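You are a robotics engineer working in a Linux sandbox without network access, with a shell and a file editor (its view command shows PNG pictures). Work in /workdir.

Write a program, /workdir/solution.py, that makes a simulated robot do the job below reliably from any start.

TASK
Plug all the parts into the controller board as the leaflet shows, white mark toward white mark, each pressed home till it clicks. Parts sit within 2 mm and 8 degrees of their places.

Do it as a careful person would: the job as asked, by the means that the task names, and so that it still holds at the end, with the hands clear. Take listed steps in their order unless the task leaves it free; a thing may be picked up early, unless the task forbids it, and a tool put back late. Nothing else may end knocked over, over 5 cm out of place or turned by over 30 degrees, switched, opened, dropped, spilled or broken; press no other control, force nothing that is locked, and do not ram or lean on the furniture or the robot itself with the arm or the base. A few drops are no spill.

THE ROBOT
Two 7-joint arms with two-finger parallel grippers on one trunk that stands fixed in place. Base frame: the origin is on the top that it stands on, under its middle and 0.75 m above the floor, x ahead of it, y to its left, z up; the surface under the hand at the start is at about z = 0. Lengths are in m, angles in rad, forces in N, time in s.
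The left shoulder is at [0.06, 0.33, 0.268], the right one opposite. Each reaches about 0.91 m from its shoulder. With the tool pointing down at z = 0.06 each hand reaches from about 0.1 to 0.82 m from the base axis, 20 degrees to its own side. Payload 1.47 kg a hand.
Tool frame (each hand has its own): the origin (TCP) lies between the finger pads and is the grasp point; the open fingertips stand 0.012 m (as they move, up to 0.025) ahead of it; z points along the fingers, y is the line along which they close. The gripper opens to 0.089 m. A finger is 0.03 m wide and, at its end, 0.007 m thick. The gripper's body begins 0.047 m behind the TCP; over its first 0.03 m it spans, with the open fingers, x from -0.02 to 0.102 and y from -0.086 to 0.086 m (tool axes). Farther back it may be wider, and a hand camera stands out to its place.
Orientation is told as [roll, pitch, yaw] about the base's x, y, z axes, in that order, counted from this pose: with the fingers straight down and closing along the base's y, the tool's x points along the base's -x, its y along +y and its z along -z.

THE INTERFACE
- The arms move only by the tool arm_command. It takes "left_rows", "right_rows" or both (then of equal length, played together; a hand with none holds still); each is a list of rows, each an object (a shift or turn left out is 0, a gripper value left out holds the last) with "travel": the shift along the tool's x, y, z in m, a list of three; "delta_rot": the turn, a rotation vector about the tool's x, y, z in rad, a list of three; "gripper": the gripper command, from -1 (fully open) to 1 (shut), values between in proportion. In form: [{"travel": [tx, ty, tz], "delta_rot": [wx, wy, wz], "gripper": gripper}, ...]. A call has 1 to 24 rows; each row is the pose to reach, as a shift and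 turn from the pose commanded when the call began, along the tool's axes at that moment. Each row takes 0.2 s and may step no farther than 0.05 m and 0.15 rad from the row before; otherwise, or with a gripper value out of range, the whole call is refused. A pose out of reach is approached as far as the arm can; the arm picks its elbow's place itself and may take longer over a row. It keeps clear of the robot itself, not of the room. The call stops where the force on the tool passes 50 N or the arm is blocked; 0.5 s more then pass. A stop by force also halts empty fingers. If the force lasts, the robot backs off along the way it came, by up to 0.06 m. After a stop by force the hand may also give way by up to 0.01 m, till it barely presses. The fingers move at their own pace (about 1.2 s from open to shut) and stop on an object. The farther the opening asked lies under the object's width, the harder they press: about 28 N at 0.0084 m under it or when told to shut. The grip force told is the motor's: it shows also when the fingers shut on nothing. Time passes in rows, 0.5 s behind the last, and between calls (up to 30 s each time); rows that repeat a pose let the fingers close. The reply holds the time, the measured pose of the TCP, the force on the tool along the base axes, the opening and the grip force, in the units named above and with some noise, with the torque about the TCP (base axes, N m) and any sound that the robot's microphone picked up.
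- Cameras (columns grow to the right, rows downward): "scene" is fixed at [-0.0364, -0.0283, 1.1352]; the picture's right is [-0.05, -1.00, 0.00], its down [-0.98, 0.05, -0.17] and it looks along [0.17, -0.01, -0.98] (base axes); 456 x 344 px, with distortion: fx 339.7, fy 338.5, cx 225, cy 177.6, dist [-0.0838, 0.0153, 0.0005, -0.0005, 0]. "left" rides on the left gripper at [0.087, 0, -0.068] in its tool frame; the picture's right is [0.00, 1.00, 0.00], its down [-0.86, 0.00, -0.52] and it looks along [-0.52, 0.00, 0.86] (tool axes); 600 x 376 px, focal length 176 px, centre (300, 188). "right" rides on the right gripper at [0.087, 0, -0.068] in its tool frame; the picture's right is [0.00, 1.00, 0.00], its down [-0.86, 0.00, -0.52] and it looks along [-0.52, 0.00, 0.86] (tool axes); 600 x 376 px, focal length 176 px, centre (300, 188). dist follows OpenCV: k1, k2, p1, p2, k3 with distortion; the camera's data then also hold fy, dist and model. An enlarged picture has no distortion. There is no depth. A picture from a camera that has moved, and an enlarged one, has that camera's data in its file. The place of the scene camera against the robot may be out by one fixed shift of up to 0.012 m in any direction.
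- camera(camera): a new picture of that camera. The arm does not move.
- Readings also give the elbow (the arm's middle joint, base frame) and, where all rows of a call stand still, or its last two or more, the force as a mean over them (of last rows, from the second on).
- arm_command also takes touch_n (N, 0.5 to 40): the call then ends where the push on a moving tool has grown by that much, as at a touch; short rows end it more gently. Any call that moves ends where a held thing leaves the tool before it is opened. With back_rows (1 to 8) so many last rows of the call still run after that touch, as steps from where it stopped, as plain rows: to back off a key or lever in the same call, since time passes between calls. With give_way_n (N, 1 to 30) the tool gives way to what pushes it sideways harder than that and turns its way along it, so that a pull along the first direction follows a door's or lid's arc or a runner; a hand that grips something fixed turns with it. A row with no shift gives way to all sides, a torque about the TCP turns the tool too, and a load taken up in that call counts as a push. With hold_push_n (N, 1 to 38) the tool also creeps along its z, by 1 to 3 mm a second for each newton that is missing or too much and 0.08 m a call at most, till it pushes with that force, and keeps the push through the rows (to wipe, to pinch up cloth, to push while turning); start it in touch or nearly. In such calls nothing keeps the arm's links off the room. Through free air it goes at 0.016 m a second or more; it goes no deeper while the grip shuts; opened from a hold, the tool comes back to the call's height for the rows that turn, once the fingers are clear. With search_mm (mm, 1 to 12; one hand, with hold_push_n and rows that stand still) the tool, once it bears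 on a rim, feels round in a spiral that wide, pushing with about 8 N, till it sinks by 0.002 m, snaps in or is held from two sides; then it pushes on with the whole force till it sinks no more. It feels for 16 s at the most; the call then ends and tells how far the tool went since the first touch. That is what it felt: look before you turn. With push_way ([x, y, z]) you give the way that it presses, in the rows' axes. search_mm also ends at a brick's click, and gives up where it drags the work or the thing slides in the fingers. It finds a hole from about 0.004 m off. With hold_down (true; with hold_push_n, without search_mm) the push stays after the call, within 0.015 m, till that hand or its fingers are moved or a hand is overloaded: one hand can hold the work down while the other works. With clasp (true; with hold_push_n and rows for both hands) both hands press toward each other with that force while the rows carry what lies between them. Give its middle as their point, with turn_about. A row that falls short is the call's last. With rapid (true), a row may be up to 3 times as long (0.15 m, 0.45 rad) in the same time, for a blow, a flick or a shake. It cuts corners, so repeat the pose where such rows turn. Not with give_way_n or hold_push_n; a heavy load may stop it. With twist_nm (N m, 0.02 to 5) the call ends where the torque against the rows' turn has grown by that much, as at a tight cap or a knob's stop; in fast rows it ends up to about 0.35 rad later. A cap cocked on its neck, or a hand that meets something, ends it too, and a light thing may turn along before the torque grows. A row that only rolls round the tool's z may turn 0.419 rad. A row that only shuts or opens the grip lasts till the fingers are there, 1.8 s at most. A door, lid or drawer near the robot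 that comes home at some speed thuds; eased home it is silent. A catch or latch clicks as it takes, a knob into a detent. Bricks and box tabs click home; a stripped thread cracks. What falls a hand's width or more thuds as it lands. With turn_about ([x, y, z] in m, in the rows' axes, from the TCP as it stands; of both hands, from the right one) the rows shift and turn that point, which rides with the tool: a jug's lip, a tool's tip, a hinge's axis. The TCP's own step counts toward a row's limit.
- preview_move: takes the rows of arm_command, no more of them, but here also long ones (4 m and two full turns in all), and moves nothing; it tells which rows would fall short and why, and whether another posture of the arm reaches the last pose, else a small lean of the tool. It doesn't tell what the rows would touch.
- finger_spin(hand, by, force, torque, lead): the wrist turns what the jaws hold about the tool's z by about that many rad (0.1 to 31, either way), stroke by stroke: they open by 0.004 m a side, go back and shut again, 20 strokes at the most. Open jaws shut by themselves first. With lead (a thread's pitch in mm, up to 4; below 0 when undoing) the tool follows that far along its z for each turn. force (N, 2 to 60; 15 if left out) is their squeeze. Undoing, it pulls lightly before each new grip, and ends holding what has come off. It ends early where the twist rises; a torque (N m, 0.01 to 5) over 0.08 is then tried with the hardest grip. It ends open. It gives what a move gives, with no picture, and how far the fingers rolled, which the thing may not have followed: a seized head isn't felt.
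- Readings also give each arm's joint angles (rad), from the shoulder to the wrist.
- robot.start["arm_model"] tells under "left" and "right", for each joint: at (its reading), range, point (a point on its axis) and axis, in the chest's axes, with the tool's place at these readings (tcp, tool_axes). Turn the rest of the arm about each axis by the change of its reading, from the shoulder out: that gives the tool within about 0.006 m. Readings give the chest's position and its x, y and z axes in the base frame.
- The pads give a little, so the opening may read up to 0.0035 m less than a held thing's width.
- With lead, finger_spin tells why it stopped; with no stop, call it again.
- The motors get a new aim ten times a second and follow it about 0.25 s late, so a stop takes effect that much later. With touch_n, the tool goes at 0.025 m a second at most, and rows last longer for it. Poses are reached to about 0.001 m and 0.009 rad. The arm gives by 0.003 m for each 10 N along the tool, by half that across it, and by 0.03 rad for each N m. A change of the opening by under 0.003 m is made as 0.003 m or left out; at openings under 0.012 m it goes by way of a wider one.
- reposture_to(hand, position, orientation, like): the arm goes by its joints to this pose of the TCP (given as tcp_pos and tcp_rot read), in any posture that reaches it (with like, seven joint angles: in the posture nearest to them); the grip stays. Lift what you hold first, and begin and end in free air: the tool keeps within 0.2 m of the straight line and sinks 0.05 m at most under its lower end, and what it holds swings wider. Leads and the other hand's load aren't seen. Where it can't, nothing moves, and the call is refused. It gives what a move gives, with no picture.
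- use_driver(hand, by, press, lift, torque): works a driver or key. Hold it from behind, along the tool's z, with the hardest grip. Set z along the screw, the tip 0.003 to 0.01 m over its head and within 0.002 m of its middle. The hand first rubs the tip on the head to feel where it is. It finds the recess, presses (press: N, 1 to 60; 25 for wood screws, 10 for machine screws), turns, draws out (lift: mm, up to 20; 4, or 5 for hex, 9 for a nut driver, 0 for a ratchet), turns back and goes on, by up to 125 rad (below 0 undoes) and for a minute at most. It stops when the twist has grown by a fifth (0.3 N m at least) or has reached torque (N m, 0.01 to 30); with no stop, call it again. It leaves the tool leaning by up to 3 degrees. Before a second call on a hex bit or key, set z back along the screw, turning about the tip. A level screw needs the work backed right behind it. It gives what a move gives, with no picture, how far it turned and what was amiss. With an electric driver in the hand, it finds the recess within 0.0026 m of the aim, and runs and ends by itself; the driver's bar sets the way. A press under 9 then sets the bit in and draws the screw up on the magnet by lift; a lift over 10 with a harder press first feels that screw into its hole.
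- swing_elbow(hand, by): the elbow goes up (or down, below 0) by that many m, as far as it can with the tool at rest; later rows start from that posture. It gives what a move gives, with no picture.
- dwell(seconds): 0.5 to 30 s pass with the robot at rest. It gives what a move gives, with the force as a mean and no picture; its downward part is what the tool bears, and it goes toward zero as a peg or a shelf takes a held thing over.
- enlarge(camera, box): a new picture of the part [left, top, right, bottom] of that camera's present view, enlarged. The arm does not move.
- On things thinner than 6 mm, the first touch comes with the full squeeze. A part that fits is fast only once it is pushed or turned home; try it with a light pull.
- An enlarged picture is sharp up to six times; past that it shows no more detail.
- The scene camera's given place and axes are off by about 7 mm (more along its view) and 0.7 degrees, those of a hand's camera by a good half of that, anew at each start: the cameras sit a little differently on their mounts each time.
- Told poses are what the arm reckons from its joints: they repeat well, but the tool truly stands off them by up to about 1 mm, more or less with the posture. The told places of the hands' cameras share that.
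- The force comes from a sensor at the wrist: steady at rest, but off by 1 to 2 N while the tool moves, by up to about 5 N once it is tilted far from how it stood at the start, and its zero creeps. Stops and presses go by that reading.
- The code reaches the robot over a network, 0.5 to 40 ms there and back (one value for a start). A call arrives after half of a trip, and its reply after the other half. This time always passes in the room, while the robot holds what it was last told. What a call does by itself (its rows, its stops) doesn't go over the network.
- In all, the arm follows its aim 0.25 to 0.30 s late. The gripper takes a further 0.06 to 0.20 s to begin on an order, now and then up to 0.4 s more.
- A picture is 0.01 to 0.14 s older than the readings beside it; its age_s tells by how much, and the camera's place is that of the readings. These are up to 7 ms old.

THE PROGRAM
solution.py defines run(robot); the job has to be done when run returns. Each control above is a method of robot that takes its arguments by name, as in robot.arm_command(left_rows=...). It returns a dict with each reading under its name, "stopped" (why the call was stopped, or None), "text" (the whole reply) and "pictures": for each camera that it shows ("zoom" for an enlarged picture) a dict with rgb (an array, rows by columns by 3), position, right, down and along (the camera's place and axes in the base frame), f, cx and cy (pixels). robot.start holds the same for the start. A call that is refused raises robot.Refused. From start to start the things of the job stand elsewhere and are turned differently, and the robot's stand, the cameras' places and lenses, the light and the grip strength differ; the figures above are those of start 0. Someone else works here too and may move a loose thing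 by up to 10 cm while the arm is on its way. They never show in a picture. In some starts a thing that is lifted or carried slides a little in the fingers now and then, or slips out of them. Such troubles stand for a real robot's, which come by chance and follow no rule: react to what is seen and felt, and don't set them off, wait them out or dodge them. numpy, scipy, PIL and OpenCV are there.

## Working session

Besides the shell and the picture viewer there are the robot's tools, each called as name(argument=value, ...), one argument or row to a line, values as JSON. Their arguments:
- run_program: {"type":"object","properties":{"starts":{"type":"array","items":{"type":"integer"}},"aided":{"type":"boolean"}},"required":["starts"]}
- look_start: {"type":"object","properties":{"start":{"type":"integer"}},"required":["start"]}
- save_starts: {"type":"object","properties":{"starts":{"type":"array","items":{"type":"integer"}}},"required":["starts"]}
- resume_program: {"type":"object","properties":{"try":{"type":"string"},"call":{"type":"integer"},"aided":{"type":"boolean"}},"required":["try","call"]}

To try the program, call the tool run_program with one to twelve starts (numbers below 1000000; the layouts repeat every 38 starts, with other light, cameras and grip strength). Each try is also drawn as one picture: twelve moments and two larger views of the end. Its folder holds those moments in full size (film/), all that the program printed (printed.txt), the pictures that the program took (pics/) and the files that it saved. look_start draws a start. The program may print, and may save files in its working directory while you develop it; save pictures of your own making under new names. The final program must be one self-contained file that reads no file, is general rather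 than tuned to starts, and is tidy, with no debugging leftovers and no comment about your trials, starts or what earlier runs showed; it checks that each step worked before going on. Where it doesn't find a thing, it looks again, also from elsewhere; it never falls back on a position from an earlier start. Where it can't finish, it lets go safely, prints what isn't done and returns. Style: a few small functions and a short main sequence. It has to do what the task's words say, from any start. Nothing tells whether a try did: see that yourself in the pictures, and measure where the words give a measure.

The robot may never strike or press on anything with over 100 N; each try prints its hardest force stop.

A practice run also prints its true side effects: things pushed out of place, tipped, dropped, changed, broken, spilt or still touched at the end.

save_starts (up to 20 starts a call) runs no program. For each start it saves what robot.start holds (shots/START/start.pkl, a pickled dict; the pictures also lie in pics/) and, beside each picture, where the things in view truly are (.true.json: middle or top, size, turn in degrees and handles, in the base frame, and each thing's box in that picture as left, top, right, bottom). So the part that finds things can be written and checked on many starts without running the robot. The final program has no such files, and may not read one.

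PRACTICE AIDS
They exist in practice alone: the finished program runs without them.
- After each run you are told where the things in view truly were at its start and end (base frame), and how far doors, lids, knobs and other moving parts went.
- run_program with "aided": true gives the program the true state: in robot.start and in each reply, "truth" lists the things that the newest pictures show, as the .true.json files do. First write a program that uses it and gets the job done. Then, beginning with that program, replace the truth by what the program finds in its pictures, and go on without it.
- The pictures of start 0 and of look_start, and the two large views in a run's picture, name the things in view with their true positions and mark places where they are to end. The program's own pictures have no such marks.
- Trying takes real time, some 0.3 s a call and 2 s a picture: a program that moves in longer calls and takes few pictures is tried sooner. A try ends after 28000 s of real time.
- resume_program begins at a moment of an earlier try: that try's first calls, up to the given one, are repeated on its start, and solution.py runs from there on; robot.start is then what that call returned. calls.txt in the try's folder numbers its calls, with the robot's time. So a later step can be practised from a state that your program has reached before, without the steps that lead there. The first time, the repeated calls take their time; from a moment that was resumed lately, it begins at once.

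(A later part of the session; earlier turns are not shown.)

```bash
cd /workdir && cat src/c_parts* src/d_view*
```

```text
# ---------------------------------------------------------------- the parts' shapes (mm)
# A part's frame has its origin under the middle of its foot, z up, and the white mark toward -x.

HUES = {'blue': 220, 'green': 135, 'red': 1, 'yellow': 52, 'brown': 20, 'orange': 29, 'purple': 264, 'screen': 70}
COLOURS = ['floor', *HUES, 'black', 'metal', 'mark', 'hole']
Face = namedtuple('Face', 'colour corners normal')


def box(colour, depth, width, low, high, x=0, y=0):
    """The faces of a box; one of no depth or height is a patch on another's face."""
    corners = MM * grid([x - depth / 2, x + depth / 2], [y - width / 2, y + width / 2], [low, high])
    sides = [(2, 1)] if low == high else [(0, int(x > 0))] if depth == 0 else product(range(3), (0, 1))
    return [Face(colour, corners.take(end, axis).reshape(4, 3)[[0, 1, 3, 2]], (2 * end - 1) * np.eye(3)[axis])
            for axis, end in sides]


def drum(colour, diameter, low, high):
    """The mantle, which has no one normal, and the ends of a cylinder; one of no height is a round patch."""
    ring = turn(2, np.arange(24) * np.pi / 12)[:, :, 0] * diameter / 2
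    foot, top = MM * (ring + (0, 0, low)), MM * (ring + (0, 0, high))
    faces = [Face(colour, np.vstack([foot, top]), np.zeros(3)), Face(colour, foot, -UP), Face(colour, top, UP)]
    return faces[2:] if low == high else faces


def shell(low, high, step):
    """Points all over the faces of a box."""
    points = grid(*(np.linspace(a, b, int((b - a) / step) + 2) for a, b in zip(low, high)))
    return points[(np.isclose(points, low) | np.isclose(points, high)).any(3)]


def skin(solid, round):
    """Points all over a solid."""
    corners = np.vstack([face.corners for face in solid])
    if round:
        return np.linspace(corners[:24], corners[24:48], 24).reshape(-1, 3)
    return shell(corners.min(0), corners.max(0), 1.5 * MM)


class Kind:
    """A kind of part: its telling colour, its solids as lists of faces and how many turns of it look alike.

    Its socket's rim and, once it is seated, its foot lie so many mm over the board.
    """

    def __init__(self, name, colour, solids, turns=1, round=False, rim=8, foot=4):
        self.name, self.colour, self.turns, self.round, self.rim, self.foot = name, colour, turns, round, rim * MM, foot * MM
        self.faces = [face for solid in solids for face in solid]
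        self.corners = np.vstack([face.corners for face in self.faces])
        self.ends = np.cumsum([0] + [len(face.corners) for face in self.faces])
        self.normals = np.array([face.normal for face in self.faces])
        self.levels = np.array([solid[0].corners[:, 2].mean() for solid in solids for _ in solid])
        self.colours = np.array([0] + [COLOURS.index(face.colour) for face in self.faces])
        self.size = np.ptp(self.corners, axis=0)
        self.middle, self.area = self.size * UP / 2, (self.size / MM).prod() ** (2 / 3)
        self.spot = np.vstack([face.corners for face in self.faces if face.colour == colour]).mean(0)
        self.skin = np.vstack([skin(solid, round) for solid in solids])
        sides = [0] if round else np.arange(4 // turns) * np.pi / 2
        self.rests = [np.eye(3), *(self.settle(turn(2, side)) for side in sides), turn(1, np.pi)]

    def settle(self, roll):
        """How the part lies on one of its sides."""
        leans = turn(1, np.radians(np.arange(-115, -65, 0.5))) @ roll
        return leans[np.argmax(((self.corners - self.middle) @ leans[:, 2].T).min(0))]

    def resting(self, rotation, x, y, floor):
        """The pose in which the part, turned so, has its middle over a point and rests on a level."""
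        shift = -rotation @ self.middle
        return pose((x + shift[0], y + shift[1], floor - (self.corners @ rotation[2]).min()), rotation)

    def alike(self, first, second):
        """Whether two poses are turned so much the same that they call for the same handling."""
        across, upright = first[:3, 0] @ second[:3, 0], first[2, 2] > 0.7
        if first[:3, 2] @ second[:3, 2] < 0.9:
            return False
        if upright and self.turns == 1:
            return across > 0.9
        return self.round or abs(across) > 0.9


def plug(ways):
    width = 0.8 + 7.6 * ways
    body = box('green', 15, width, 8, 23.7) + box('mark', 4, 11, 23.7, 23.7, -5.3)
    for y in 7.5 * (np.arange(ways) - (ways - 1) / 2):
        body += box('hole', 0, 4.4, 11.8, 16.6, 7.5, y) + box('metal', 4, 4, 23.7, 23.7, 1.5, y)
    return Kind(f'{ways}-way plug', 'green', [box('green', 12, width - 1.3, 0, 8), body])


def fuse(colour):
    blades = [box('metal', 2, 8, 0, 9, y=y) for y in (-8.5, 8.5)]
    solids = [*blades, box(colour, 8, 27.5, 9, 28), box(colour, 10, 29.5, 28, 31)]
    return Kind(f'{colour} fuse', colour, solids, turns=2, rim=11)


PLUGS, FUSES = [plug(ways) for ways in (2, 3, 4)], [fuse('yellow'), fuse('red')]
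RELAY = Kind('relay', 'blue', [
    box('black', 27, 21, 0, 7),
    box('blue', 28, 22, 7, 33.5) + box('mark', 4.4, 13, 33.5, 33.5, -10.7) + box('mark', 3, 14.5, 33.5, 33.5, 4.4)])
CAPACITOR = Kind('capacitor', 'brown', [
    drum('brown', 21.8, 0, 35) + drum('metal', 17, 35, 35) + box('mark', 5, 6.5, 35, 35, -8.3)
    + box('mark', 0, 6, 2, 34, -10.9)], round=True)
DRIVER = Kind('motor driver', 'red', [
    box('black', 21, 15.5, 0, 8), box('red', 23, 17, 8, 10) + box('mark', 4, 12, 10, 10, -9),
    box('red', 16, 15, 10, 22.6, 1.8)])
BUZZER = Kind('buzzer', 'black', [drum('black', 24.7, 0, 19) + drum('mark', 5, 19, 19)], turns=12, round=True)
PROCESSOR = Kind('processor', 'purple', [
    box('black', 24, 50, 0, 9), box('purple', 27, 53, 9, 11) + box('mark', 4.5, 14.5, 11, 11, -11),
    box('metal', 18, 22, 11, 14, y=7.5), box('metal', 8, 8, 11, 14.5, y=-22.5)])
KNOB = Kind('knob', 'orange', [drum('orange', 20.7, 0, 18) + box('mark', 9, 3, 18, 18, -5.6)], round=True, rim=19, foot=9)
DISPLAY = Kind('display', 'screen', [
    box('black', 27, 54, 0, 8),
    box('blue', 31, 57.5, 8, 17.7) + box('screen', 19, 50, 17.7, 17.7, 3) + box('mark', 4, 14, 17.7, 17.7, -12)])


class Socket(namedtuple('Socket', 'kind x y')):
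    """The kind of part that a socket takes and its place in the board's frame (mm)."""

    def seat(self, board):
        return board @ pose((self.x * MM, self.y * MM, self.kind.foot))


# In the leaflet's order.
SOCKETS = [Socket(kind, x, y) for kind, x, row in (
    (PLUGS[0], 82, [110]), (PLUGS[1], 82, [60]), (PLUGS[2], 82, [5]), (FUSES[0], 82, [-58]), (FUSES[1], 82, [-112]),
    (RELAY, 25.7, [110, 60, 10]), (CAPACITOR, 27.6, [-55, -110]), (DRIVER, -27.1, [110, 60]), (BUZZER, -27.1, [-110]),
    (PROCESSOR, -27.1, [-22]), (KNOB, -75.8, [-25, -95]), (DISPLAY, -77.8, [80])) for y in row]


# ---------------------------------------------------------------- pictures and the board

class View:
    """A hand camera's picture; the camera's told place is corrected by the arm's calibration."""

    def __init__(self, arm, picture, rgb):
        self.arm, self.rgb, self.focal, self.opening = arm, rgb, picture['f'], arm.width
        self.centre = np.array([picture['cx'], picture['cy']]) - 0.5
        axes = Rotation.from_matrix(np.array([picture[name] for name in ('right', 'down', 'along')]).T)
        self.told = pose(picture['position'], axes.as_matrix())

    def camera(self):
        return self.told @ self.arm.mount

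    def project(self, points):
        seen = apply(np.linalg.inv(self.camera()), points)
        return seen[..., :2] / np.maximum(seen[..., 2:], 0.01) * self.focal + self.centre

    def hit(self, pixels, height):
        """Where the rays of these pixels meet a level plane."""
        camera = self.camera()
        rays = (pixels - self.centre) / self.focal @ camera[:3, :2].T + camera[:3, 2]
        return camera[:3, 3] + rays * (height - camera[2, 3]) / np.minimum(rays[..., 2:], -0.01)

    def sample(self, points):
        """The colours seen at a sheet of points; black outside the picture and behind the gripper."""
        pixels = self.project(points).astype(np.float32)
        rgb = cv2.remap(cv2.GaussianBlur(self.rgb, (0, 0), 0.7), pixels, None, cv2.INTER_LINEAR)
        aside, down = np.abs(pixels[..., 0] - self.centre[0]) / self.focal, (pixels[..., 1] - self.centre[1]) / self.focal
        rgb[(down > 0.72) | (down > 0.08 + self.opening / 2) & (aside > 3 * self.opening) & (aside < 3 * self.opening + 0.12 + down)] = 0
        return rgb


MARKS = MM * np.array([(x, y, 0) for x, row in (
    (70.1, (110, 60, 5)), (6.2, (110, 60, 10)), (10.4, (-55, -110)), (-43.7, (110, 60)), (-45.3, (-22,)),
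    (-97.4, (80,)), (-90.8, (-25, -95))) for y in row])
BOARD_SIZE, BOARD_TOP = np.array([0.22, 0.31]), 0.017


def find_marks(view, slack):
    """The pixels at the middles of white patches that measure 10 x 4 mm, give or take a share."""
    scale = view.focal / (view.camera()[2, 3] - BOARD_TOP)
    kernel = np.ones((int(0.006 * scale) * 2 + 1,) * 2, np.uint8)
    bright = cv2.morphologyEx(cv2.GaussianBlur(view.rgb, (0, 0), 0.7).min(2), cv2.MORPH_TOPHAT, kernel)
    peak = cv2.dilate(bright, np.ones((int(0.0012 * scale) * 2 + 3,) * 2, np.uint8))
    _, labels, stats, _ = cv2.connectedComponentsWithStats(((bright > peak // 2) & (peak > 35)).astype(np.uint8))
    found = []
    for label, (left, top, width, height, area) in enumerate(stats):
        if area > 16 and max(width, height) < 0.025 * scale:
            pixels = np.argwhere(labels[top:top + height, left:left + width] == label)[:, ::-1] + (left, top)
            points = view.hit(pixels, BOARD_TOP)
            short, long = np.sqrt(12 * np.abs(np.linalg.eigvalsh(np.cov(points[:, :2].T))))
            if abs(short / 0.0046 - 1) < 0.12 + slack and abs(long / 0.0104 - 1) < slack:
                found.append(view.project(points.mean(0)))
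    return np.array(found).reshape(-1, 2)


def match_marks(view, pixels, board):
    """Pair the found pixels with those of the board's marks that their sockets don't hide."""
    gaps = np.linalg.norm(view.hit(pixels, board[2, 3])[:, None] - apply(board, MARKS), axis=2)
    camera = apply(np.linalg.inv(board), view.camera()[:3, 3])
    found, marks = np.nonzero((gaps < 0.004) & (camera[0] < MARKS[:, 0] + 0.15 * camera[2]))
    return view, pixels[found], MARKS[marks]


def find_board(view, pixels):
    """The board's pose that puts the most of its marks on found ones, or None."""
    seen, marks = view.hit(pixels, BOARD_TOP)[:, :2] @ [1, 1j], MARKS[:, :2] @ [1, 1j]
    a, b, c, d = np.indices((len(seen),) * 2 + (len(marks),) * 2).reshape(4, -1)
    spin = (seen[a] - seen[b]) / (marks[c] - marks[d] + 1e-9)
    likely = (c < d) & (np.abs(marks[c] - marks[d]) > 0.07) & (np.abs(np.abs(spin) - 1) < 0.12)
    spin, middle = spin[likely], (seen[a] - spin * marks[c])[likely]
    counts = [np.clip(1 - (np.abs(seen[:, None] - m - s * marks).min(0) / 0.003) ** 2, 0, 1).sum()
              for s, m in zip(spin, middle)]
    if max(counts, default=0) < 5.2:
        return None
    spin, middle, camera = spin[np.argmax(counts)], middle[np.argmax(counts)], view.camera()[:3, 3]
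    return pose(camera + ((middle.real, middle.imag, BOARD_TOP) - camera) / abs(spin), turn(2, np.angle(spin)))


def nudged(frame, change):
    """A pose changed by (x, y, yaw)."""
    return pose(frame[:3, 3] + (*change[:2], 0), turn(2, change[2]) @ frame[:3, :3])


def mark_errors(matches, board):
    return np.concatenate([(view.hit(pixels, board[2, 3]) - apply(board, marks))[:, :2].ravel()
                           for view, pixels, marks in matches]) / (0.2 * MM)


def calibrate(arm, views, board):
    """Fit the camera's mount and the board's pose to the marks in several views; give that pose, or None."""
    def errors(values):
        arm.mount = pose(values[:3], Rotation.from_rotvec(values[3:6]).as_matrix())
        return np.r_[mark_errors(matches, nudged(board, values[6:])), values[:3] / 0.008, values[3:6] / 0.015]

    values = np.zeros(9)
    for slack in (0.2, 0.1):
        sightings = [(view, find_marks(view, slack)) for view in views]
        matches = [match_marks(view, pixels, seen) for view, pixels in sightings
                   if (seen := find_board(view, pixels)) is not None]
        if len(matches) < 3:
            return None
        values = least_squares(errors, values, loss='soft_l1', x_scale=0.001).x
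        errors(values)
    return nudged(board, values[6:])


def sight_board(view, board, point):
    """The board's pose corrected by the marks in a view, most by those near a point; None if they are too few."""
    def errors(values):
        return np.r_[weights * mark_errors([matched], nudged(board, values)), values[2] / 0.01]

    pixels = find_marks(view, 0.15)
    if (seen := find_board(view, pixels)) is not None:
        board = raised(seen, BOARD_TOP - seen[2, 3])
    matched = match_marks(view, pixels, board)
    distances = np.linalg.norm(apply(board, matched[2]) - point, axis=1)
    if len(distances) < 2 and not (distances < 0.03).any():
        return None
    weights = np.repeat(1 / np.hypot(1, distances / 0.05), 2)
    return nudged(board, least_squares(errors, np.zeros(3), loss='soft_l1', x_scale=0.001).x)
```

```bash
cd /workdir && cat src/e_find*
```

```text
# ---------------------------------------------------------------- telling colours

def ramp(value, zero, one):
    return np.clip((value - zero) / (one - zero), 0, 1)


def disc(radius):
    return cv2.getStructuringElement(cv2.MORPH_ELLIPSE, (2 * radius + 1,) * 2)


def white_balance(view, board):
    """The camera's colour cast, taken from the grey tray on both sides of the board."""
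    spots = grid(np.r_[-0.1:0.1:0.004], np.r_[-0.35:-0.17:0.004, 0.17:0.35:0.004], [-0.012])[:, :, 0]
    rgb = view.sample(apply(board, spots))
    grey = np.median(rgb[rgb.any(2)], axis=0)
    return grey / grey.mean()


def surround(values, grain):
    """The median of values from 0 to 1.7 over a hand's width round each point of a flat picture."""
    coarse = cv2.resize(np.uint8(150 * values), None, fx=grain / 0.005, fy=grain / 0.005, interpolation=cv2.INTER_AREA)
    return cv2.resize(cv2.medianBlur(coarse, 25), values.shape[::-1]) / np.float32(150)


def read_colours(rgb, grain):
    """How much each point of a flat picture looks like each colour, like the tray and like the table (0 to 1)."""
    hue, saturation, value = cv2.split(cv2.cvtColor(rgb, cv2.COLOR_RGB2HSV))
    tinted, shown = ramp(saturation, 0.07, 0.15), value > 0
    as_tray = np.where(shown, value * (1 + 0.38 * tinted), np.median(value[shown]) if shown.any() else 0.5)
    light, chroma = np.maximum(surround(as_tray, grain), 0.15), np.sqrt(np.ptp(rgb ** 2.2, axis=2))
    bright, glaring = value / light, np.clip(0.95 / light, 1.06, 1.25)
    vivid = ramp(saturation, 0.1, 0.2) * ramp(saturation * bright, 0.04, 0.09)
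    looks = {name: vivid * ramp(np.abs((hue - own + 180) % 360 - 180), 19, 9) for name, own in HUES.items()}
    looks['green'] *= np.maximum(ramp(saturation * bright, 0.25, 0.36), ramp(saturation, 0.4, 0.52))
    looks['green'] *= ramp(chroma / (surround(chroma, grain) + 0.01), 1.05, 1.3)
    looks['white'] = ramp(saturation, 0.18, 0.08) * ramp(bright, (1 + glaring) / 2, glaring)
    looks['black'] = ramp(bright, 0.85, 0.55) * ramp(saturation * bright, 0.09, 0.04)
    looks['tray'] = (1 - tinted) * ramp(bright, 0.55, 0.85) * (1 - looks['white'])
    looks['table'] = tinted * ramp(np.abs(hue - 142), 40, 25) * ramp(bright, 0.2, 0.35) * (1 - looks['green'])
    for name, channel, operation in ('mark', rgb.min(2), cv2.MORPH_TOPHAT), ('hole', value, cv2.MORPH_BLACKHAT):
        looks[name] = ramp(cv2.morphologyEx(channel / light, operation, disc(int(0.0045 / grain))), 0.05, 0.25)
    looks['mark'] = np.maximum(looks['mark'], 0.35 * looks['white'])
    return {name: share * shown for name, share in looks.items()} | {'shown': shown}


def colour_scores(looks):
    """What a point adds to a match if the part shows this or that of COLOURS there."""
    white, black, tray, table = (looks[name] for name in ('white', 'black', 'tray', 'table'))
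    coloured, plain = np.max([looks[name] for name in HUES], axis=0), 0.3 * white - 0.7 * (tray + table)
    return np.stack([0 * white, *(1.4 * looks[name] - 0.4 * coloured + plain for name in HUES),
                     black - 0.6 * coloured - 0.7 * table - 0.35 * tray,
                     0.7 * white + 0.2 * black - 0.6 * coloured - 0.7 * table - 0.1 * tray,
                     *(coloured + plain + 2.6 * looks[name] - 0.8 for name in ('mark', 'hole'))]).astype(np.float32)


def edge_scores(rgb, grain):
    """What an outline adds to a match where it passes between two rows, and between two columns."""
    smooth = np.sqrt(cv2.GaussianBlur(rgb, (0, 0), max(0.3 * MM / grain, 0.6)))
    steps = np.array([np.abs(np.roll(smooth, -1, axis) - smooth).max(2) for axis in (0, 1)]) * MM / grain
    shown = cv2.erode(np.uint8(rgb.any(2)), disc(3))
    return (steps / (np.hypot(*steps) + 0.05) - 0.2) * shown * 4 * MM / grain


# ---------------------------------------------------------------- matching shapes to pictures

def sheet(corner, shape, grain):
    """A level grid of points, rows along x and columns along y."""
    return corner + grain * grid(np.arange(shape[0]), np.arange(shape[1]), [0])[:, :, 0]


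def flatten(view, corner, shape, grain):
    """A view laid flat on a level sheet, freed of its colour cast."""
    return (view.sample(sheet(corner, shape, grain)) / view.arm.cast / 255).astype(np.float32)


class Patch:
    """What one view shows round a point, laid flat at that point's height."""

    def __init__(self, view, point, grain, radius=0.056):
        self.eye, self.grain, self.corner = view.camera()[:3, 3], grain, point - (radius, radius, 0)
        self.shape = (int(2 * radius / grain),) * 2
        rgb = flatten(view, self.corner, self.shape, grain)
        self.areas, self.edges = colour_scores(read_colours(rgb, grain)), edge_scores(rgb, grain)
        self.weight = (grain / MM) ** 2 * (self.eye[2] - point[2]) / np.linalg.norm(self.eye - point)

    def draw(self, kind, placed):
        """The number of the face that the part, so placed, shows at each point of a window, and that window."""
        rays = apply(placed, kind.corners) - self.eye
        flat = (self.eye + rays * (self.corner[2] - self.eye[2]) / rays[:, 2:] - self.corner)[:, :2] / self.grain
        low, high = np.clip([flat.min(0) - 2, flat.max(0) + 3], [[0], [1]], [[self.shape[0] - 1], [self.shape[0]]]).astype(int)
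        canvas, flat = np.zeros(high - low, np.uint8), ((flat - low)[:, ::-1] * 16).astype(np.int32)
        eye = (self.eye - placed[:3, 3]) @ placed[:3, :3]
        facing = ((eye - kind.corners[kind.ends[:-1]]) * kind.normals).sum(1) >= 0
        for face in np.argsort(-np.abs(kind.levels - eye[2]), kind='stable'):
            if facing[face]:
                outline = cv2.convexHull(flat[kind.ends[face]:kind.ends[face + 1]])
                cv2.fillConvexPoly(canvas, outline, int(face) + 1, shift=4)
        return canvas, (slice(None), slice(low[0], high[0]), slice(low[1], high[1]))

    def score(self, kind, placed, edges=True):
        """What speaks for the part being so placed, less what speaks against it, in square mm."""
        canvas, window = self.draw(kind, placed)
        total = np.take_along_axis(self.areas[window], kind.colours[canvas][None], 0).sum()
        if edges:
            across, along = self.edges[window]
            total += across[:-1][canvas[1:] != canvas[:-1]].sum() + along[:, :-1][canvas[:, 1:] != canvas[:, :-1]].sum()
        return self.weight * total - 30 * (placed[2, 2] < -0.7)


def refine(kind, patches, start, step, uneven=False, edges=True):
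    """The best matching pose near a start, and its score; on uneven ground the part may also rise and lean."""
    middle = apply(start, kind.middle)

    def moved(values):
        x, y, yaw, z, *lean = np.r_[values, np.zeros(3)][:6] * MM
        return (pose(middle + (x, y, z), Rotation.from_rotvec(50 * np.r_[lean, yaw]).as_matrix()) @ pose(-middle) @ start)

    def cost(values):
        return 0.6 * (values[3:] ** 2).sum() - np.mean([patch.score(kind, moved(values), edges) for patch in patches])

    count = 6 if uneven else 3
    found = minimize(cost, np.zeros(count), method='Nelder-Mead', options={
        'initial_simplex': np.vstack([np.zeros(count), step * np.eye(count)]), 'xatol': step / 10, 'fatol': 10})
    return -found.fun, moved(found.x)


def match(kind, patches, spot, floor):
    """The ways in which a part may rest with its telling colour over a spot: (score, pose), best first."""
    def spun(rest, over, count):
        rotations = turn(2, np.arange(count) * 2 * np.pi / count) @ rest
        return [kind.resting(rotation, *(over - rotation @ (kind.spot - kind.middle))[:2], floor) for rotation in rotations]

    def best_turns(rest, over):
        scores = [(sum(patch.score(kind, guess, False) for patch in patches), guess) for guess in spun(rest, over, 24)]
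        return [guess for _, guess in distinct(kind, scores)]

    rough = []
    for rest in kind.rests:
        _, centred = refine(kind, patches, best_turns(rest, spot)[0], 4, edges=False)
        rough += [refine(kind, patches, guess, 2, edges=False) for guess in best_turns(rest, apply(centred, kind.spot))[:3]]
    fine = distinct(kind, [refine(kind, patches, placed, 1.5) for _, placed in sorted(rough, key=lambda entry: -entry[0])[:6]])
    return distinct(kind, fine + [refine(kind, patches, guess, 2) for (_, placed), count in zip(fine, (4, 2))
                                  for guess in spun(placed[:3, :3], apply(placed, kind.spot), count)[1:]])


def distinct(kind, matches):
    kept = []
    for score, placed in sorted(matches, key=lambda entry: -entry[0]):
        if not any(kind.alike(placed, other) for _, other in kept):
            kept.append((score, placed))
    return kept


# ---------------------------------------------------------------- the map of the table

CORNER, CELLS = np.array([-0.15, -1.0, 0]), (1000, 2000)
TRAY_SIZE, TRAY_FLOOR, TRAY_RIM = np.array([0.277, 0.84]), 0.005, 0.009
HOLDERS = [(0, -0.2155), (-0.0845, -0.3645)]
ROBOT_FEET = [((0.06, 0.33), 0.075, 0.34), ((0.06, -0.33), 0.075, 0.34), ((-0.03, 0), 0.07, 1.0), ((0.03, 0), 0.055, 0.11)]


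def cells(points):
    """The map's row and column under each point."""
    index = np.clip(np.rint((points[..., :2] - CORNER[:2]) / MM).astype(int), 0, np.subtract(CELLS, 1))
    return index[..., 0], index[..., 1]


def stamp(heights, points, height):
    """Raise the map to a height within the outline of some points."""
    outline = cv2.convexHull(np.c_[cells(points)[::-1]].astype(np.int32))
    left, top, width, depth = cv2.boundingRect(outline)
    window = heights[top:top + depth, left:left + width]
    np.maximum(window, cv2.fillConvexPoly(np.zeros_like(window), outline - (left, top), height), out=window)


def rectangle(frame, size, middle=(0, 0)):
    return apply(frame, np.c_[middle + np.array([(1, 1), (1, -1), (-1, -1), (-1, 1)]) * size / 2, np.zeros(4)])


def find_tray(table, board):
    """The pose at which the tray's outline has the table's colour just outside it and not just inside."""
    def outline(size):
        corners = rectangle(np.eye(4), size)
        return np.linspace(corners, np.roll(corners, 1, axis=0), 60).reshape(-1, 3)

    def contrast(frame):
        return table[cells(apply(frame, outer))].mean() - table[cells(apply(frame, inner))].mean()

    outer, inner, tray = outline(TRAY_SIZE + 0.006), outline(TRAY_SIZE - 0.006), board
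    for step, count in ((0.004, 6), (0.001, 3)):
        steps = step * np.arange(-count, count + 1)
        tray = max((nudged(tray, (x, y, 2 * yaw)) for x, y, yaw in product(steps, repeat=3)), key=contrast)
    return tray


def overview(view, height):
    """The colours that a view shows at each second cell of the map."""
    return read_colours(flatten(view, CORNER + height * UP, np.array(CELLS) // 2, 2 * MM), 2 * MM)


def map_ground(views, board):
    """The heights of all that is no part and not the board, and where table or tray lie open."""
    table = np.float32([cv2.resize(cv2.blur(overview(view, 0.004)['table'], (3, 3)), CELLS[::-1]) for view in views])
    tray = find_tray(table.mean(0), board)
    heights = np.zeros(CELLS, np.float32)
    stamp(heights, rectangle(tray, TRAY_SIZE + 0.002), TRAY_RIM)
    level = cv2.morphologyEx(np.uint8(table.max(0) > 0.6), cv2.MORPH_OPEN, disc(4)) | (heights > 0)
    labels = cv2.connectedComponents(level)[1]
    level = cv2.morphologyEx(np.uint8(labels == labels[cells(tray[:3, 3])]), cv2.MORPH_CLOSE, disc(28))
    heights[cv2.erode(np.uint8(heights > 0), np.ones((15, 15), np.uint8)) > 0] = TRAY_FLOOR
    for holder in HOLDERS:
        stamp(heights, rectangle(tray, (0.013, 0.037), holder), 0.017)
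    # What else stands on the table is taken for a steep slope that goes on rising away from the robot.
    standing = cv2.fillConvexPoly(np.zeros_like(level), cv2.convexHull(cv2.findNonZero(level)), 1) > level
    standing = cv2.morphologyEx(np.uint8(standing), cv2.MORPH_OPEN, disc(12))
    depth = cv2.distanceTransform(standing, cv2.DIST_L2, 3)
    far = cells(tray[:3, 3])[0]
    depth[far:] = np.maximum.accumulate(standing[far:]).cumsum(0)
    heights = np.maximum(heights, np.minimum(2 * MM * depth + 0.01 * (depth > 0), 0.28))
    for middle, radius, height in ROBOT_FEET:
        stamp(heights, middle + radius * turn(2, np.arange(24) * np.pi / 12)[:, :2, 0], height)
    return heights, (level > 0) & (heights < 0.02)


def colour_spots(views, colours, allowed, height):
    """The middles of the blobs of some colours, where no view shows bare ground; steep views count most."""
    points = sheet(CORNER + height * UP, np.array(CELLS) // 2, 2 * MM)
    shares, total, bare = dict.fromkeys(colours, 0), 1e-6, 0
    for view in views:
        looks, rays = overview(view, height), view.camera()[:3, 3] - points
        weight = looks['shown'] * (rays[..., 2] / np.linalg.norm(rays, axis=2)) ** 4
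        shares = {colour: share + weight * looks[colour] for colour, share in shares.items()}
        total, bare = total + weight, np.maximum(bare, cv2.erode(looks['table'] + looks['tray'], disc(1)))
    for colour, share in shares.items():
        blobs = cv2.GaussianBlur(share / total * (1 - 0.7 * bare), (0, 0), 3)
        peaks = np.argwhere((blobs == cv2.dilate(blobs, disc(9))) & (blobs > 0.12) & allowed[::2, ::2])
        for peak in sorted(peaks, key=lambda peak: -blobs[tuple(peak)])[:10]:
            near = tuple(np.clip(peak + grid(*[np.arange(-12, 13)] * 2).reshape(-1, 2), 0, np.subtract(blobs.shape, 1)).T)
            yield colour, np.average(points[near], 0, np.maximum(blobs[near] - blobs[tuple(peak)] / 2, 0))


def nearest_patches(views, spot):
    """The patches round a spot of the three nearest views that show it."""
    clear = [view for view in views if view.sample(sheet(spot - (0.01, 0.01, 0), (2, 2), 0.02)).any(2).all()]
    clear.sort(key=lambda view: np.linalg.norm(view.camera()[:3, 3] - spot))
    return [Patch(view, spot, 0.7 * MM) for view in clear[:3]]


class Part:
    """A part as last seen, with the close views of it; its margin tells how much better that pose matched than others."""

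    def __init__(self, kind, placed, margin=0):
        self.kind, self.pose, self.margin, self.patches = kind, placed, margin, []

    def middle(self):
        return apply(self.pose, self.kind.middle)

    def corners(self):
        return apply(self.pose, self.kind.corners)

    def near(self, other):
        return np.linalg.norm((self.middle() - other.middle())[:2]) < 0.024


def share_out(sightings, kinds):
    """One part for each of the listed kinds, so chosen among (score, part) that they match best in all."""
    sites = {}
    for score, part in sorted(sightings, key=lambda entry: -entry[0]):
        site = sites.setdefault(next((first for first in sites if part.near(first)), part), {})
        site.setdefault(part.kind, (score, part))
    table = [[site.get(kind, (0, None)) for kind in kinds] for site in sites.values()]
    scores = np.reshape([[score for score, _ in row] for row in table], (len(table), len(kinds)))
    return [table[i][j][1] for i, j in zip(*linear_sum_assignment(-scores)) if scores[i, j]]


class Bench:
    """The map of what stands on the table, with the board and the parts as last seen."""

    def __init__(self, ground, level, board, seated):
        self.ground, self.level, self.seated, self.loose = ground, level, seated, []
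        self.place(board)

    def place(self, board):
        self.board, self.fixed = board, self.ground.copy()
        stamp(self.fixed, rectangle(board, BOARD_SIZE), BOARD_TOP)
        for kind, x, y in SOCKETS:
            size = (0.017, 0.017) if kind is KNOB else kind.size[:2] + 0.005
            stamp(self.fixed, rectangle(board, size, (x * MM, y * MM)), BOARD_TOP + kind.rim)

    def plugged(self):
        return [Part(socket.kind, socket.seat(self.board)) for socket in self.seated]

    def heights(self, without=None):
        heights = self.fixed.copy()
        for part in self.loose + self.plugged():
            if part is not without:
                stamp(heights, part.corners(), part.corners()[:, 2].max())
        return heights

    def ground_under(self, kind, placed, margin):
        """The heights under a part and a margin round it."""
        spots = kind.middle + (kind.size / 2 + margin) * grid(*[np.linspace(-1, 1, 15)] * 3).reshape(-1, 3)
        return self.fixed[cells(apply(placed, spots))]

    def uneven(self, part):
        """Whether a part may be leaning on something."""
        heights = self.ground_under(part.kind, part.pose, MM)
        in_holder = part.kind in FUSES and part.pose[2, 2] > 0.9
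        return not in_holder and (np.ptp(heights) > MM or heights.max() > BOARD_TOP + MM)

    def identify(self, kind, patches, spot):
        """The part of this kind that the patches show best near a spot, and its score."""
        floor = min(np.percentile(self.ground_under(kind, pose(spot), 0.008 * (kind in FUSES)), 30), 0.023)
        matches = match(kind, patches, spot, floor)
        if len(patches) > 1 and self.uneven(Part(kind, matches[0][1])):
            matches = distinct(kind, matches + [refine(kind, patches, placed, 2, True) for _, placed in matches[:4]])
        return matches[0][0], Part(kind, matches[0][1], matches[0][0] - max((score for score, _ in matches[1:]), default=0))

    def sightings(self, views, kinds, allowed, height):
        """The parts of these kinds, at about a height, that two or more views show and none denies: (score, part)."""
        for colour, spot in colour_spots(views, {kind.colour for kind in kinds}, allowed, height):
            patches = nearest_patches(views, spot)
            for kind in dict.fromkeys(kinds) if len(patches) > 1 else []:
                if kind.colour == colour:
                    score, part = self.identify(kind, patches, spot)
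                    if score > 0.5 * kind.area and all(patch.score(kind, part.pose) > -0.1 * kind.area for patch in patches):
                        yield score, part

    def seek(self, views, first_views, first_board):
        """Find the parts that are not seated. Those that are missing round the board are sought on it, where
        sockets look much like parts; so only that counts which the first views of the board did not show."""
        kinds, on_board = [socket.kind for socket in SOCKETS if socket not in self.seated], self.fixed > self.ground
        found = list(self.sightings(views, kinds, self.level & ~on_board, 0.012))
        missing = Counter(kinds) - Counter(part.kind for part in share_out(found, kinds))
        for score, part in self.sightings(views, missing, on_board & (self.heights() == self.fixed), 0.033):
            then = Part(part.kind, first_board @ np.linalg.inv(self.board) @ part.pose)
            score -= np.mean([patch.score(part.kind, then.pose) for patch in nearest_patches(first_views, then.middle())] or 0)
            if score > 0.5 * part.kind.area:
                found.append((score, part))
        self.loose = share_out([(score, part) for score, part in found if not any(map(part.near, self.plugged()))], kinds)

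    def inspect(self, part, view):
        """Fit a part anew with one more close view; tell whether that view shows it."""
        spot = apply(part.pose, part.kind.spot)
        part.patches = [Patch(view, spot, 0.4 * MM), *part.patches[:3]]
        seen = self.identify(part.kind, part.patches, spot)[1]
        score, part.pose = refine(part.kind, part.patches[:1], seen.pose, 1)
        part.margin = seen.margin
        return score > 0.5 * part.kind.area

    def doubtful(self, part):
        """Whether a part needs another close view, from elsewhere."""
        unsure_of_mark = part.kind.turns == 1 and part.pose[2, 2] > 0.7 and part.margin < 100
        return len(part.patches) < (3 if part.margin < 25 else 2 if unsure_of_mark or self.uneven(part) else 1)
```

```bash
cd /workdir && cat src/f_plan*
```

```text
# ---------------------------------------------------------------- room for the arms

OPEN, PLAY, HOVER = 0.089, 0.005, 0.08
# One finger, from the middle of its tip's inner edge, and the rest of the hand, in the tool's axes (mm).
FINGER = MM * np.vstack([shell((-15, 0, -38), (15, 7, 0), 5), shell((-8, 7, -38), (8, 13, -10), 7),
                         shell((-18, 0, -72), (18, 42, -38), 11)])
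BODY = MM * np.vstack([shell(low, high, 16) for low, high in (
    ((-32, -54, -80), (32, 54, -43)), ((-62, -54, -155), (41, 54, -78)), ((32, -18, -105), (102, 18, -57)),
    ((102, -18, -105), (115, 18, -70)), ((-48, -48, -290), (48, 48, -155)))])


def reach(opening):
    """How far the fingertips stand ahead of the TCP."""
    return 0.0252 - 2.6 * (opening - 0.018) ** 2


def fingers(*openings):
    one = np.vstack([FINGER + (0, opening / 2, reach(opening)) for opening in openings])
    return np.vstack([one, one * (1, -1, 1)])


def strain(joints, before):
    """How awkward postures are: twisted, stretched, folded, near the joints' limits or far from the one before."""
    margins, change = np.minimum(joints - JOINT_LOW, JOINT_HIGH - joints), np.abs(joints - before)
    elbow, wrist = joints[:, 3], joints[:, 5]
    return (joints ** 2 @ (0.1, 0, 0.4, 0, 0.4, 0, 0) + 2 * (np.maximum(0.6 - margins, 0) ** 2).sum(1)
            + 8 * np.maximum(1.2 - elbow, 0) ** 2 + 8 * np.maximum(elbow - 2.7, 0) + 2 * np.maximum(0.3 - wrist, 0) ** 2
            + 1.5 * (wrist * before[5] < 0) + 0.2 * change[:, :6].max(1) + 0.06 * change[:, 6])


def pieces(side, start, end):
    """The postures that part a move by the joints into pieces in which the tool neither strays nor sags much."""
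    tcp = forward(side, np.linspace(start, end, 12))[2]
    stray = np.linalg.norm(tcp - np.linspace(tcp[0], tcp[-1], 12), axis=1).max()
    if stray < 0.15 and tcp[:, 2].min() > tcp[[0, -1], 2].min() - 0.03:
        return [end]
    return pieces(side, start, (start + end) / 2) + pieces(side, (start + end) / 2, end)


def tucked(side, joints):
    """The posture that points the same way as this one, with the hand drawn in and up."""
    x, y, _ = forward(side, joints)[1] - SHOULDER[side]
    return np.array([np.arctan2(y, x) * JOINT_SIGN[side][0], -0.2, 0, 1.8, 0, 1.8, joints[6]])


class Room:
    """What a map of heights leaves free for the fingers, the hand and the forearm."""

    def __init__(self, heights):
        self.near, self.wide = cv2.dilate(heights, disc(2)), cv2.dilate(heights, disc(6))
        self.far = cv2.dilate(heights, np.ones((101, 101), np.uint8))

    @staticmethod
    def above(heights, points):
        return (points[..., 2] - heights[cells(points)]).min(-1)

    def gaps(self, tool, *openings):
        """How far the hand could still sink: if it is placed well, and if it is some mm off to a side."""
        tips, body = apply(tool, fingers(*openings)), self.above(self.wide, apply(tool, BODY))
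        return min(self.above(self.near, tips), body), min(self.above(self.wide, tips), body - 0.005)

    def forearm_gap(self, side, joints):
        """The room that the forearm has to spare from what is under it and from the other arm's shoulder."""
        elbow, wrist, _, _ = forward(side, joints)
        forearm = np.linspace(elbow, wrist, 10, axis=-2)
        from_other = np.linalg.norm((forearm - SHOULDER[side] * (1, -1, 1))[..., :2], axis=-1).min(-1)
        return np.minimum(self.above(self.far, forearm) - 0.06, from_other - 0.22)

    def postures(self, side, tool):
        joints = inverse(side, tool)
        return joints[self.forearm_gap(side, joints) > 0]

    def passable(self, side, start, end, points, tight):
        """Whether the arm, with these points of the tool, goes by its joints from one posture to another in free air.

        Close to the tight postures it need only be getting clear.
        """
        path, count = np.vstack([tight, np.linspace(start, end, 30)]), len(tight)
        _, _, tcp, axes = forward(side, path)
        spare = np.array([self.above(self.wide, tcp[:, None] + points @ axes.transpose(0, 2, 1)) - 0.025,
                          self.forearm_gap(side, path)])
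        allowed = spare[:, None, :count] - 2 * MM + 0.2 * np.linalg.norm(tcp[:, None] - tcp[:count], axis=2)
        return (spare > allowed.min(2, initial=0))[:, count + 1:-1].all()


# ---------------------------------------------------------------- planning

# A grip holds the part at a pose in the tool's frame; the jaws come to it with an opening and shut to a width, less a
# slack. A step carries the part so to a goal: its seat, or a free spot.
Grip = namedtuple('Grip', 'cost arm joints hold opening width slack')
Step = namedtuple('Step', 'cost grip goal seats')


def squeeze(skin, give):
    """Where the pads meet a part that gives so far, from its points between the fingertips: (extent, middle, width)."""
    aside, ahead = np.abs(skin[:, 0]) - 0.015, skin[:, 2]
    may, surely = skin[(aside < 1.5 * MM) & (ahead < 1.5 * MM), 1], skin[(aside < -MM) & (ahead < -MM)]
    touched = [surely[np.abs(surely[:, 1] - end) < give] for end in (may.min(initial=1), may.max(initial=-1))]
    if min(map(len, touched)) == 0:
        return 0, None, None
    extent = min(np.ptp(points, axis=0).sum() for points in touched)
    return extent, np.mean([points.mean(0) for points in touched], axis=0), np.ptp(may)


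def squared(rotation):
    """A part's turn with that of its axes set plumb that is nearest to it."""
    axis = np.argmax(np.abs(rotation[2]))
    top = rotation[:, axis] * np.sign(rotation[2, axis])
    return Rotation.from_rotvec(np.cross(top, UP)).as_matrix() @ rotation


def flips(kind, placed):
    """How often a part has to be tipped over before it can be seated; a fuse is seated straight from its side."""
    return max(int(1.5 - np.clip(placed[2, 2] / 1.4, -0.51, 0.51)) - (kind in FUSES), 0)


def cheapest(steps):
    return min((step for step in steps if step and step.cost < np.inf), key=lambda step: step.cost, default=None)


class Planner:
    """Finds the next step toward seating a part in a socket."""

    def __init__(self, bench, arms, part, socket, barred):
        self.bench, self.arms, self.part, self.kind, self.socket, self.barred = bench, arms, part, part.kind, socket, barred
        self.heights = bench.heights(without=part)
        self.room, self.known = Room(self.heights), {}

    def effort(self, arm, tool, before):
        """What it costs an arm to come down to a pose, infinite if it can't or has failed there, and the posture."""
        roughly = arm, *np.rint(tool[:3] * (10, 10, 10, 25)).flat
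        if roughly not in self.known:
            self.known[roughly] = [self.room.postures(arm.side, raised(tool, lift)) for lift in (0, HOVER)]
        low, high = self.known[roughly]
        if not (len(low) and len(high)) or any(arm is other and close(tool, failed, 0.02, 0.2) for other, failed in self.barred):
            return np.inf, None
        joints = low[np.argmin(strain(low, before))]
        far = max(np.linalg.norm((tool[:3, 3] - SHOULDER[arm.side])[:2]) - 0.5, 0)
        return (strain(low, before).min() + strain(high, joints).min()) / 2 + 4 * far, joints

    def placings(self, placed, rotation, across, give):
        """Good places for the hand, so turned, round a part: (cost, tool pose, width)."""
        kind, lying = self.kind, abs(placed[2, 2]) < 0.7
        middle, skin = apply(placed, kind.middle), apply(placed, kind.skin)
        span, tilt = np.ptp(skin @ rotation[:, 1]), np.arccos(np.clip(-rotation[2, 2], -1, 1))
        for offset in MM * (np.arange(-18, 19, 3) if lying else np.arange(-12, 13, 6)):
            tool = pose(middle + offset * across - reach(span) * rotation[:, 2], rotation)
            gap, safe_gap = self.room.gaps(tool, span, span + 2 * PLAY)
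            over_foot = middle[2] - 0.015 * np.sin(tilt) - skin[:, 2].min()
            for lift in {max(1.5 * MM - gap, height * MM - over_foot) for height in ([2] if lying else [4, 6.5, 9, 11.5, 14])}:
                tips = middle + offset * across + lift * UP
                extent, touch, width = squeeze((skin - tips) @ rotation, give)
                if extent > 0.004:
                    touch = tips + rotation @ touch
                    lever = np.linalg.norm(np.cross(touch - middle, rotation[:, 1]))
                    cost = 4 * ramp(extent, 0.024, 0) + 80 * lever + 1.5 * ramp(safe_gap + lift, MM, -0.002)
                    yield cost, raised(tool, lift) @ pose((0, (touch - tips) @ rotation[:, 1], 0)), width

    def grips(self, placed, askew=False):
        """The ways to take a part with the hand clear of all else, best first; if askew, also by its corners."""
        axes, found = squared(placed[:3, :3]) if askew else placed[:3, :3], []
        plumb = np.argmax(np.abs(axes[2]))
        down, count = -np.sign(axes[2, plumb]) * axes[:, plumb], 48 if askew else 12 if self.kind.round and plumb == 2 else 4
        tilts = (0, 20, 40) if placed[2, 2] > 0.7 and not askew else (0, 15, 30, 37, 45, 52, 60)
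        for spin, tilt in product(np.arange(count) * 2 * np.pi / count, {*tilts, *np.negative(tilts)}):
            closing = Rotation.from_rotvec(down * spin).apply(axes[:, plumb - 1])
            straight = np.c_[np.cross(closing, down), closing, down]
            rotation = straight @ turn(1, np.radians(tilt))
            placings = self.placings(placed, rotation, straight[:, 0], 0.008 if askew else 0.0003)
            for cost, tool, width in sorted(placings, key=lambda entry: entry[0])[:7]:
                cramped = self.room.gaps(raised(tool, HOVER), OPEN)[1] < 0.015
                for arm in self.arms:
                    effort, joints = self.effort(arm, tool, arm.joints)
                    effort += 0.3 * arm.parked() - 1.5 * arm.hovers(tool) + 2 * cramped + askew * abs(np.sin(2 * spin))
                    found.append(Grip(cost + effort, arm, joints, np.linalg.inv(tool) @ placed,
                                      width + 2 * PLAY if cramped else OPEN, width, 0.015 if askew else 0.003))
        return sorted((grip for grip in found if grip.cost < np.inf), key=lambda grip: grip.cost)

    def seatings(self, placed):
        """The steps that carry a part straight to its seat."""
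        for grip, spin in product(self.grips(placed), range(self.kind.turns)):
            seat = self.socket.seat(self.bench.board) @ pose(rotation=turn(2, 2 * np.pi * spin / self.kind.turns))
            tool = seat @ np.linalg.inv(grip.hold)
            tilt, facing = np.arccos(np.clip(-tool[2, 2], -1, 1)), abs(tool[:3, 1] @ self.bench.board[:3, 1])
            beyond = (apply(tool, CAMERA) - seat[:3, 3]) @ self.bench.board[:3, 0]
            if tilt < (1.1 if self.kind in FUSES else 0.4) and beyond < 0.03:
                gap, safe_gap = self.room.gaps(tool, grip.width, grip.width + 2 * PLAY)
                if gap > -0.004:
                    cost = 2 * ramp(gap, 0, -0.004) + ramp(safe_gap, 0, -0.01) + 4 * tilt - 0.3 * facing
                    yield Step(grip.cost + cost + self.effort(grip.arm, tool, grip.joints)[0], grip, seat, True)

    def spots(self, placed):
        """Level places with room round them, well apart: (cost, point)."""
        room = MM * cv2.distanceTransform(np.uint8(self.bench.level & (self.heights < TRAY_RIM - MM)), cv2.DIST_L2, 3)
        points = sheet(np.array([0.1, -0.65, 0]), (45, 130), 0.01).reshape(-1, 3)
        points = points[room[cells(points)] > np.linalg.norm(self.kind.size[:2]) / 2 + 0.015]
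        points[:, 2] = self.heights[cells(points)]
        ends = placed[:3, 3], self.socket.seat(self.bench.board)[:3, 3]
        costs = 60 * np.maximum(0.06 - room[cells(points)], 0) + sum(np.linalg.norm(points - end, axis=1) for end in ends)
        kept = []
        for index in np.argsort(costs):
            if all(np.linalg.norm(points[index] - other) > 0.05 for _, other in kept):
                kept.append((costs[index], points[index]))
        return kept[:24]

    def set_downs(self, placed, tip_over, askew=False):
        """The steps that carry a part to a free spot, as it rests or tipped a quarter turn toward upright."""
        ways = {}
        for grip in self.grips(placed, askew):
            held = np.linalg.inv(grip.hold)
            for quarter in (1, -1) if tip_over else (0,):
                rest = squared(placed[:3, :3] @ Rotation.from_rotvec(held[:3, 1] * quarter * np.pi / 2).as_matrix())
                tool = self.kind.resting(rest, 0, 0, 0) @ held
                useful = (not tip_over or rest[2, 2] > placed[2, 2] + 0.5) and not (self.kind in FUSES and abs(rest[2, 2]) > 0.7)
                if useful and apply(tool, np.vstack([fingers(grip.width), BODY]))[:, 2].min() > 1.5 * MM:
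                    tilt = np.arccos(np.clip(-tool[2, 2], -1, 1))
                    ways.setdefault((grip.arm, held[:3, :3].round(2).tobytes()), (grip.cost + tilt * (1 if tip_over else 3), grip, rest))
        for (cost, grip, rest), (spot_cost, spot) in product(sorted(ways.values(), key=lambda way: way[0])[:6], self.spots(placed)):
            for yaw in np.arange(12) * np.pi / 6:
                goal = self.kind.resting(turn(2, yaw) @ rest, *spot)
                tool = goal @ np.linalg.inv(grip.hold)
                gap, safe_gap = self.room.gaps(tool, grip.width + 2 * PLAY)
                if gap > MM:
                    cramped = 2 * ramp(safe_gap, MM, -0.005) + goal[0, 2]
                    yield Step(cost + spot_cost + cramped + self.effort(grip.arm, tool, grip.joints)[0], grip, goal, False)

    def first_step(self, placed, set_downs):
        """The best first step of a way to seat the part with so many set-downs between, at that way's cost; or None."""
        steps = self.set_downs(placed, flips(self.kind, placed) == set_downs) if set_downs else self.seatings(placed)
        tried, best = [], None
        for step in sorted((step for step in steps if step.cost < np.inf), key=lambda step: step.cost):
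            if step.seats:
                return step
            if len(tried) == 8 or best and best.cost < step.cost + 3 + 6 * set_downs:
                break
            if not any(close(step.goal, goal, 0.1, 0.7) for goal in tried):
                tried.append(step.goal)
                if after := self.first_step(step.goal, set_downs - 1):
                    best = cheapest([best, step._replace(cost=step.cost + 3.5 + after.cost)])
        return best

    def plan(self):
        """The next step by the shortest way, by a longer one if that is awkward, or else just out of a tight spot; or None."""
        needed = max(flips(self.kind, self.part.pose), self.bench.uneven(self.part))
        best = self.first_step(self.part.pose, needed)
        if not best or best.cost > 8 + 5 * (needed + (self.kind in FUSES)):
            best = cheapest([best, self.first_step(self.part.pose, needed + 1)])
        return best or cheapest(self.set_downs(self.part.pose, False, askew=True))
```

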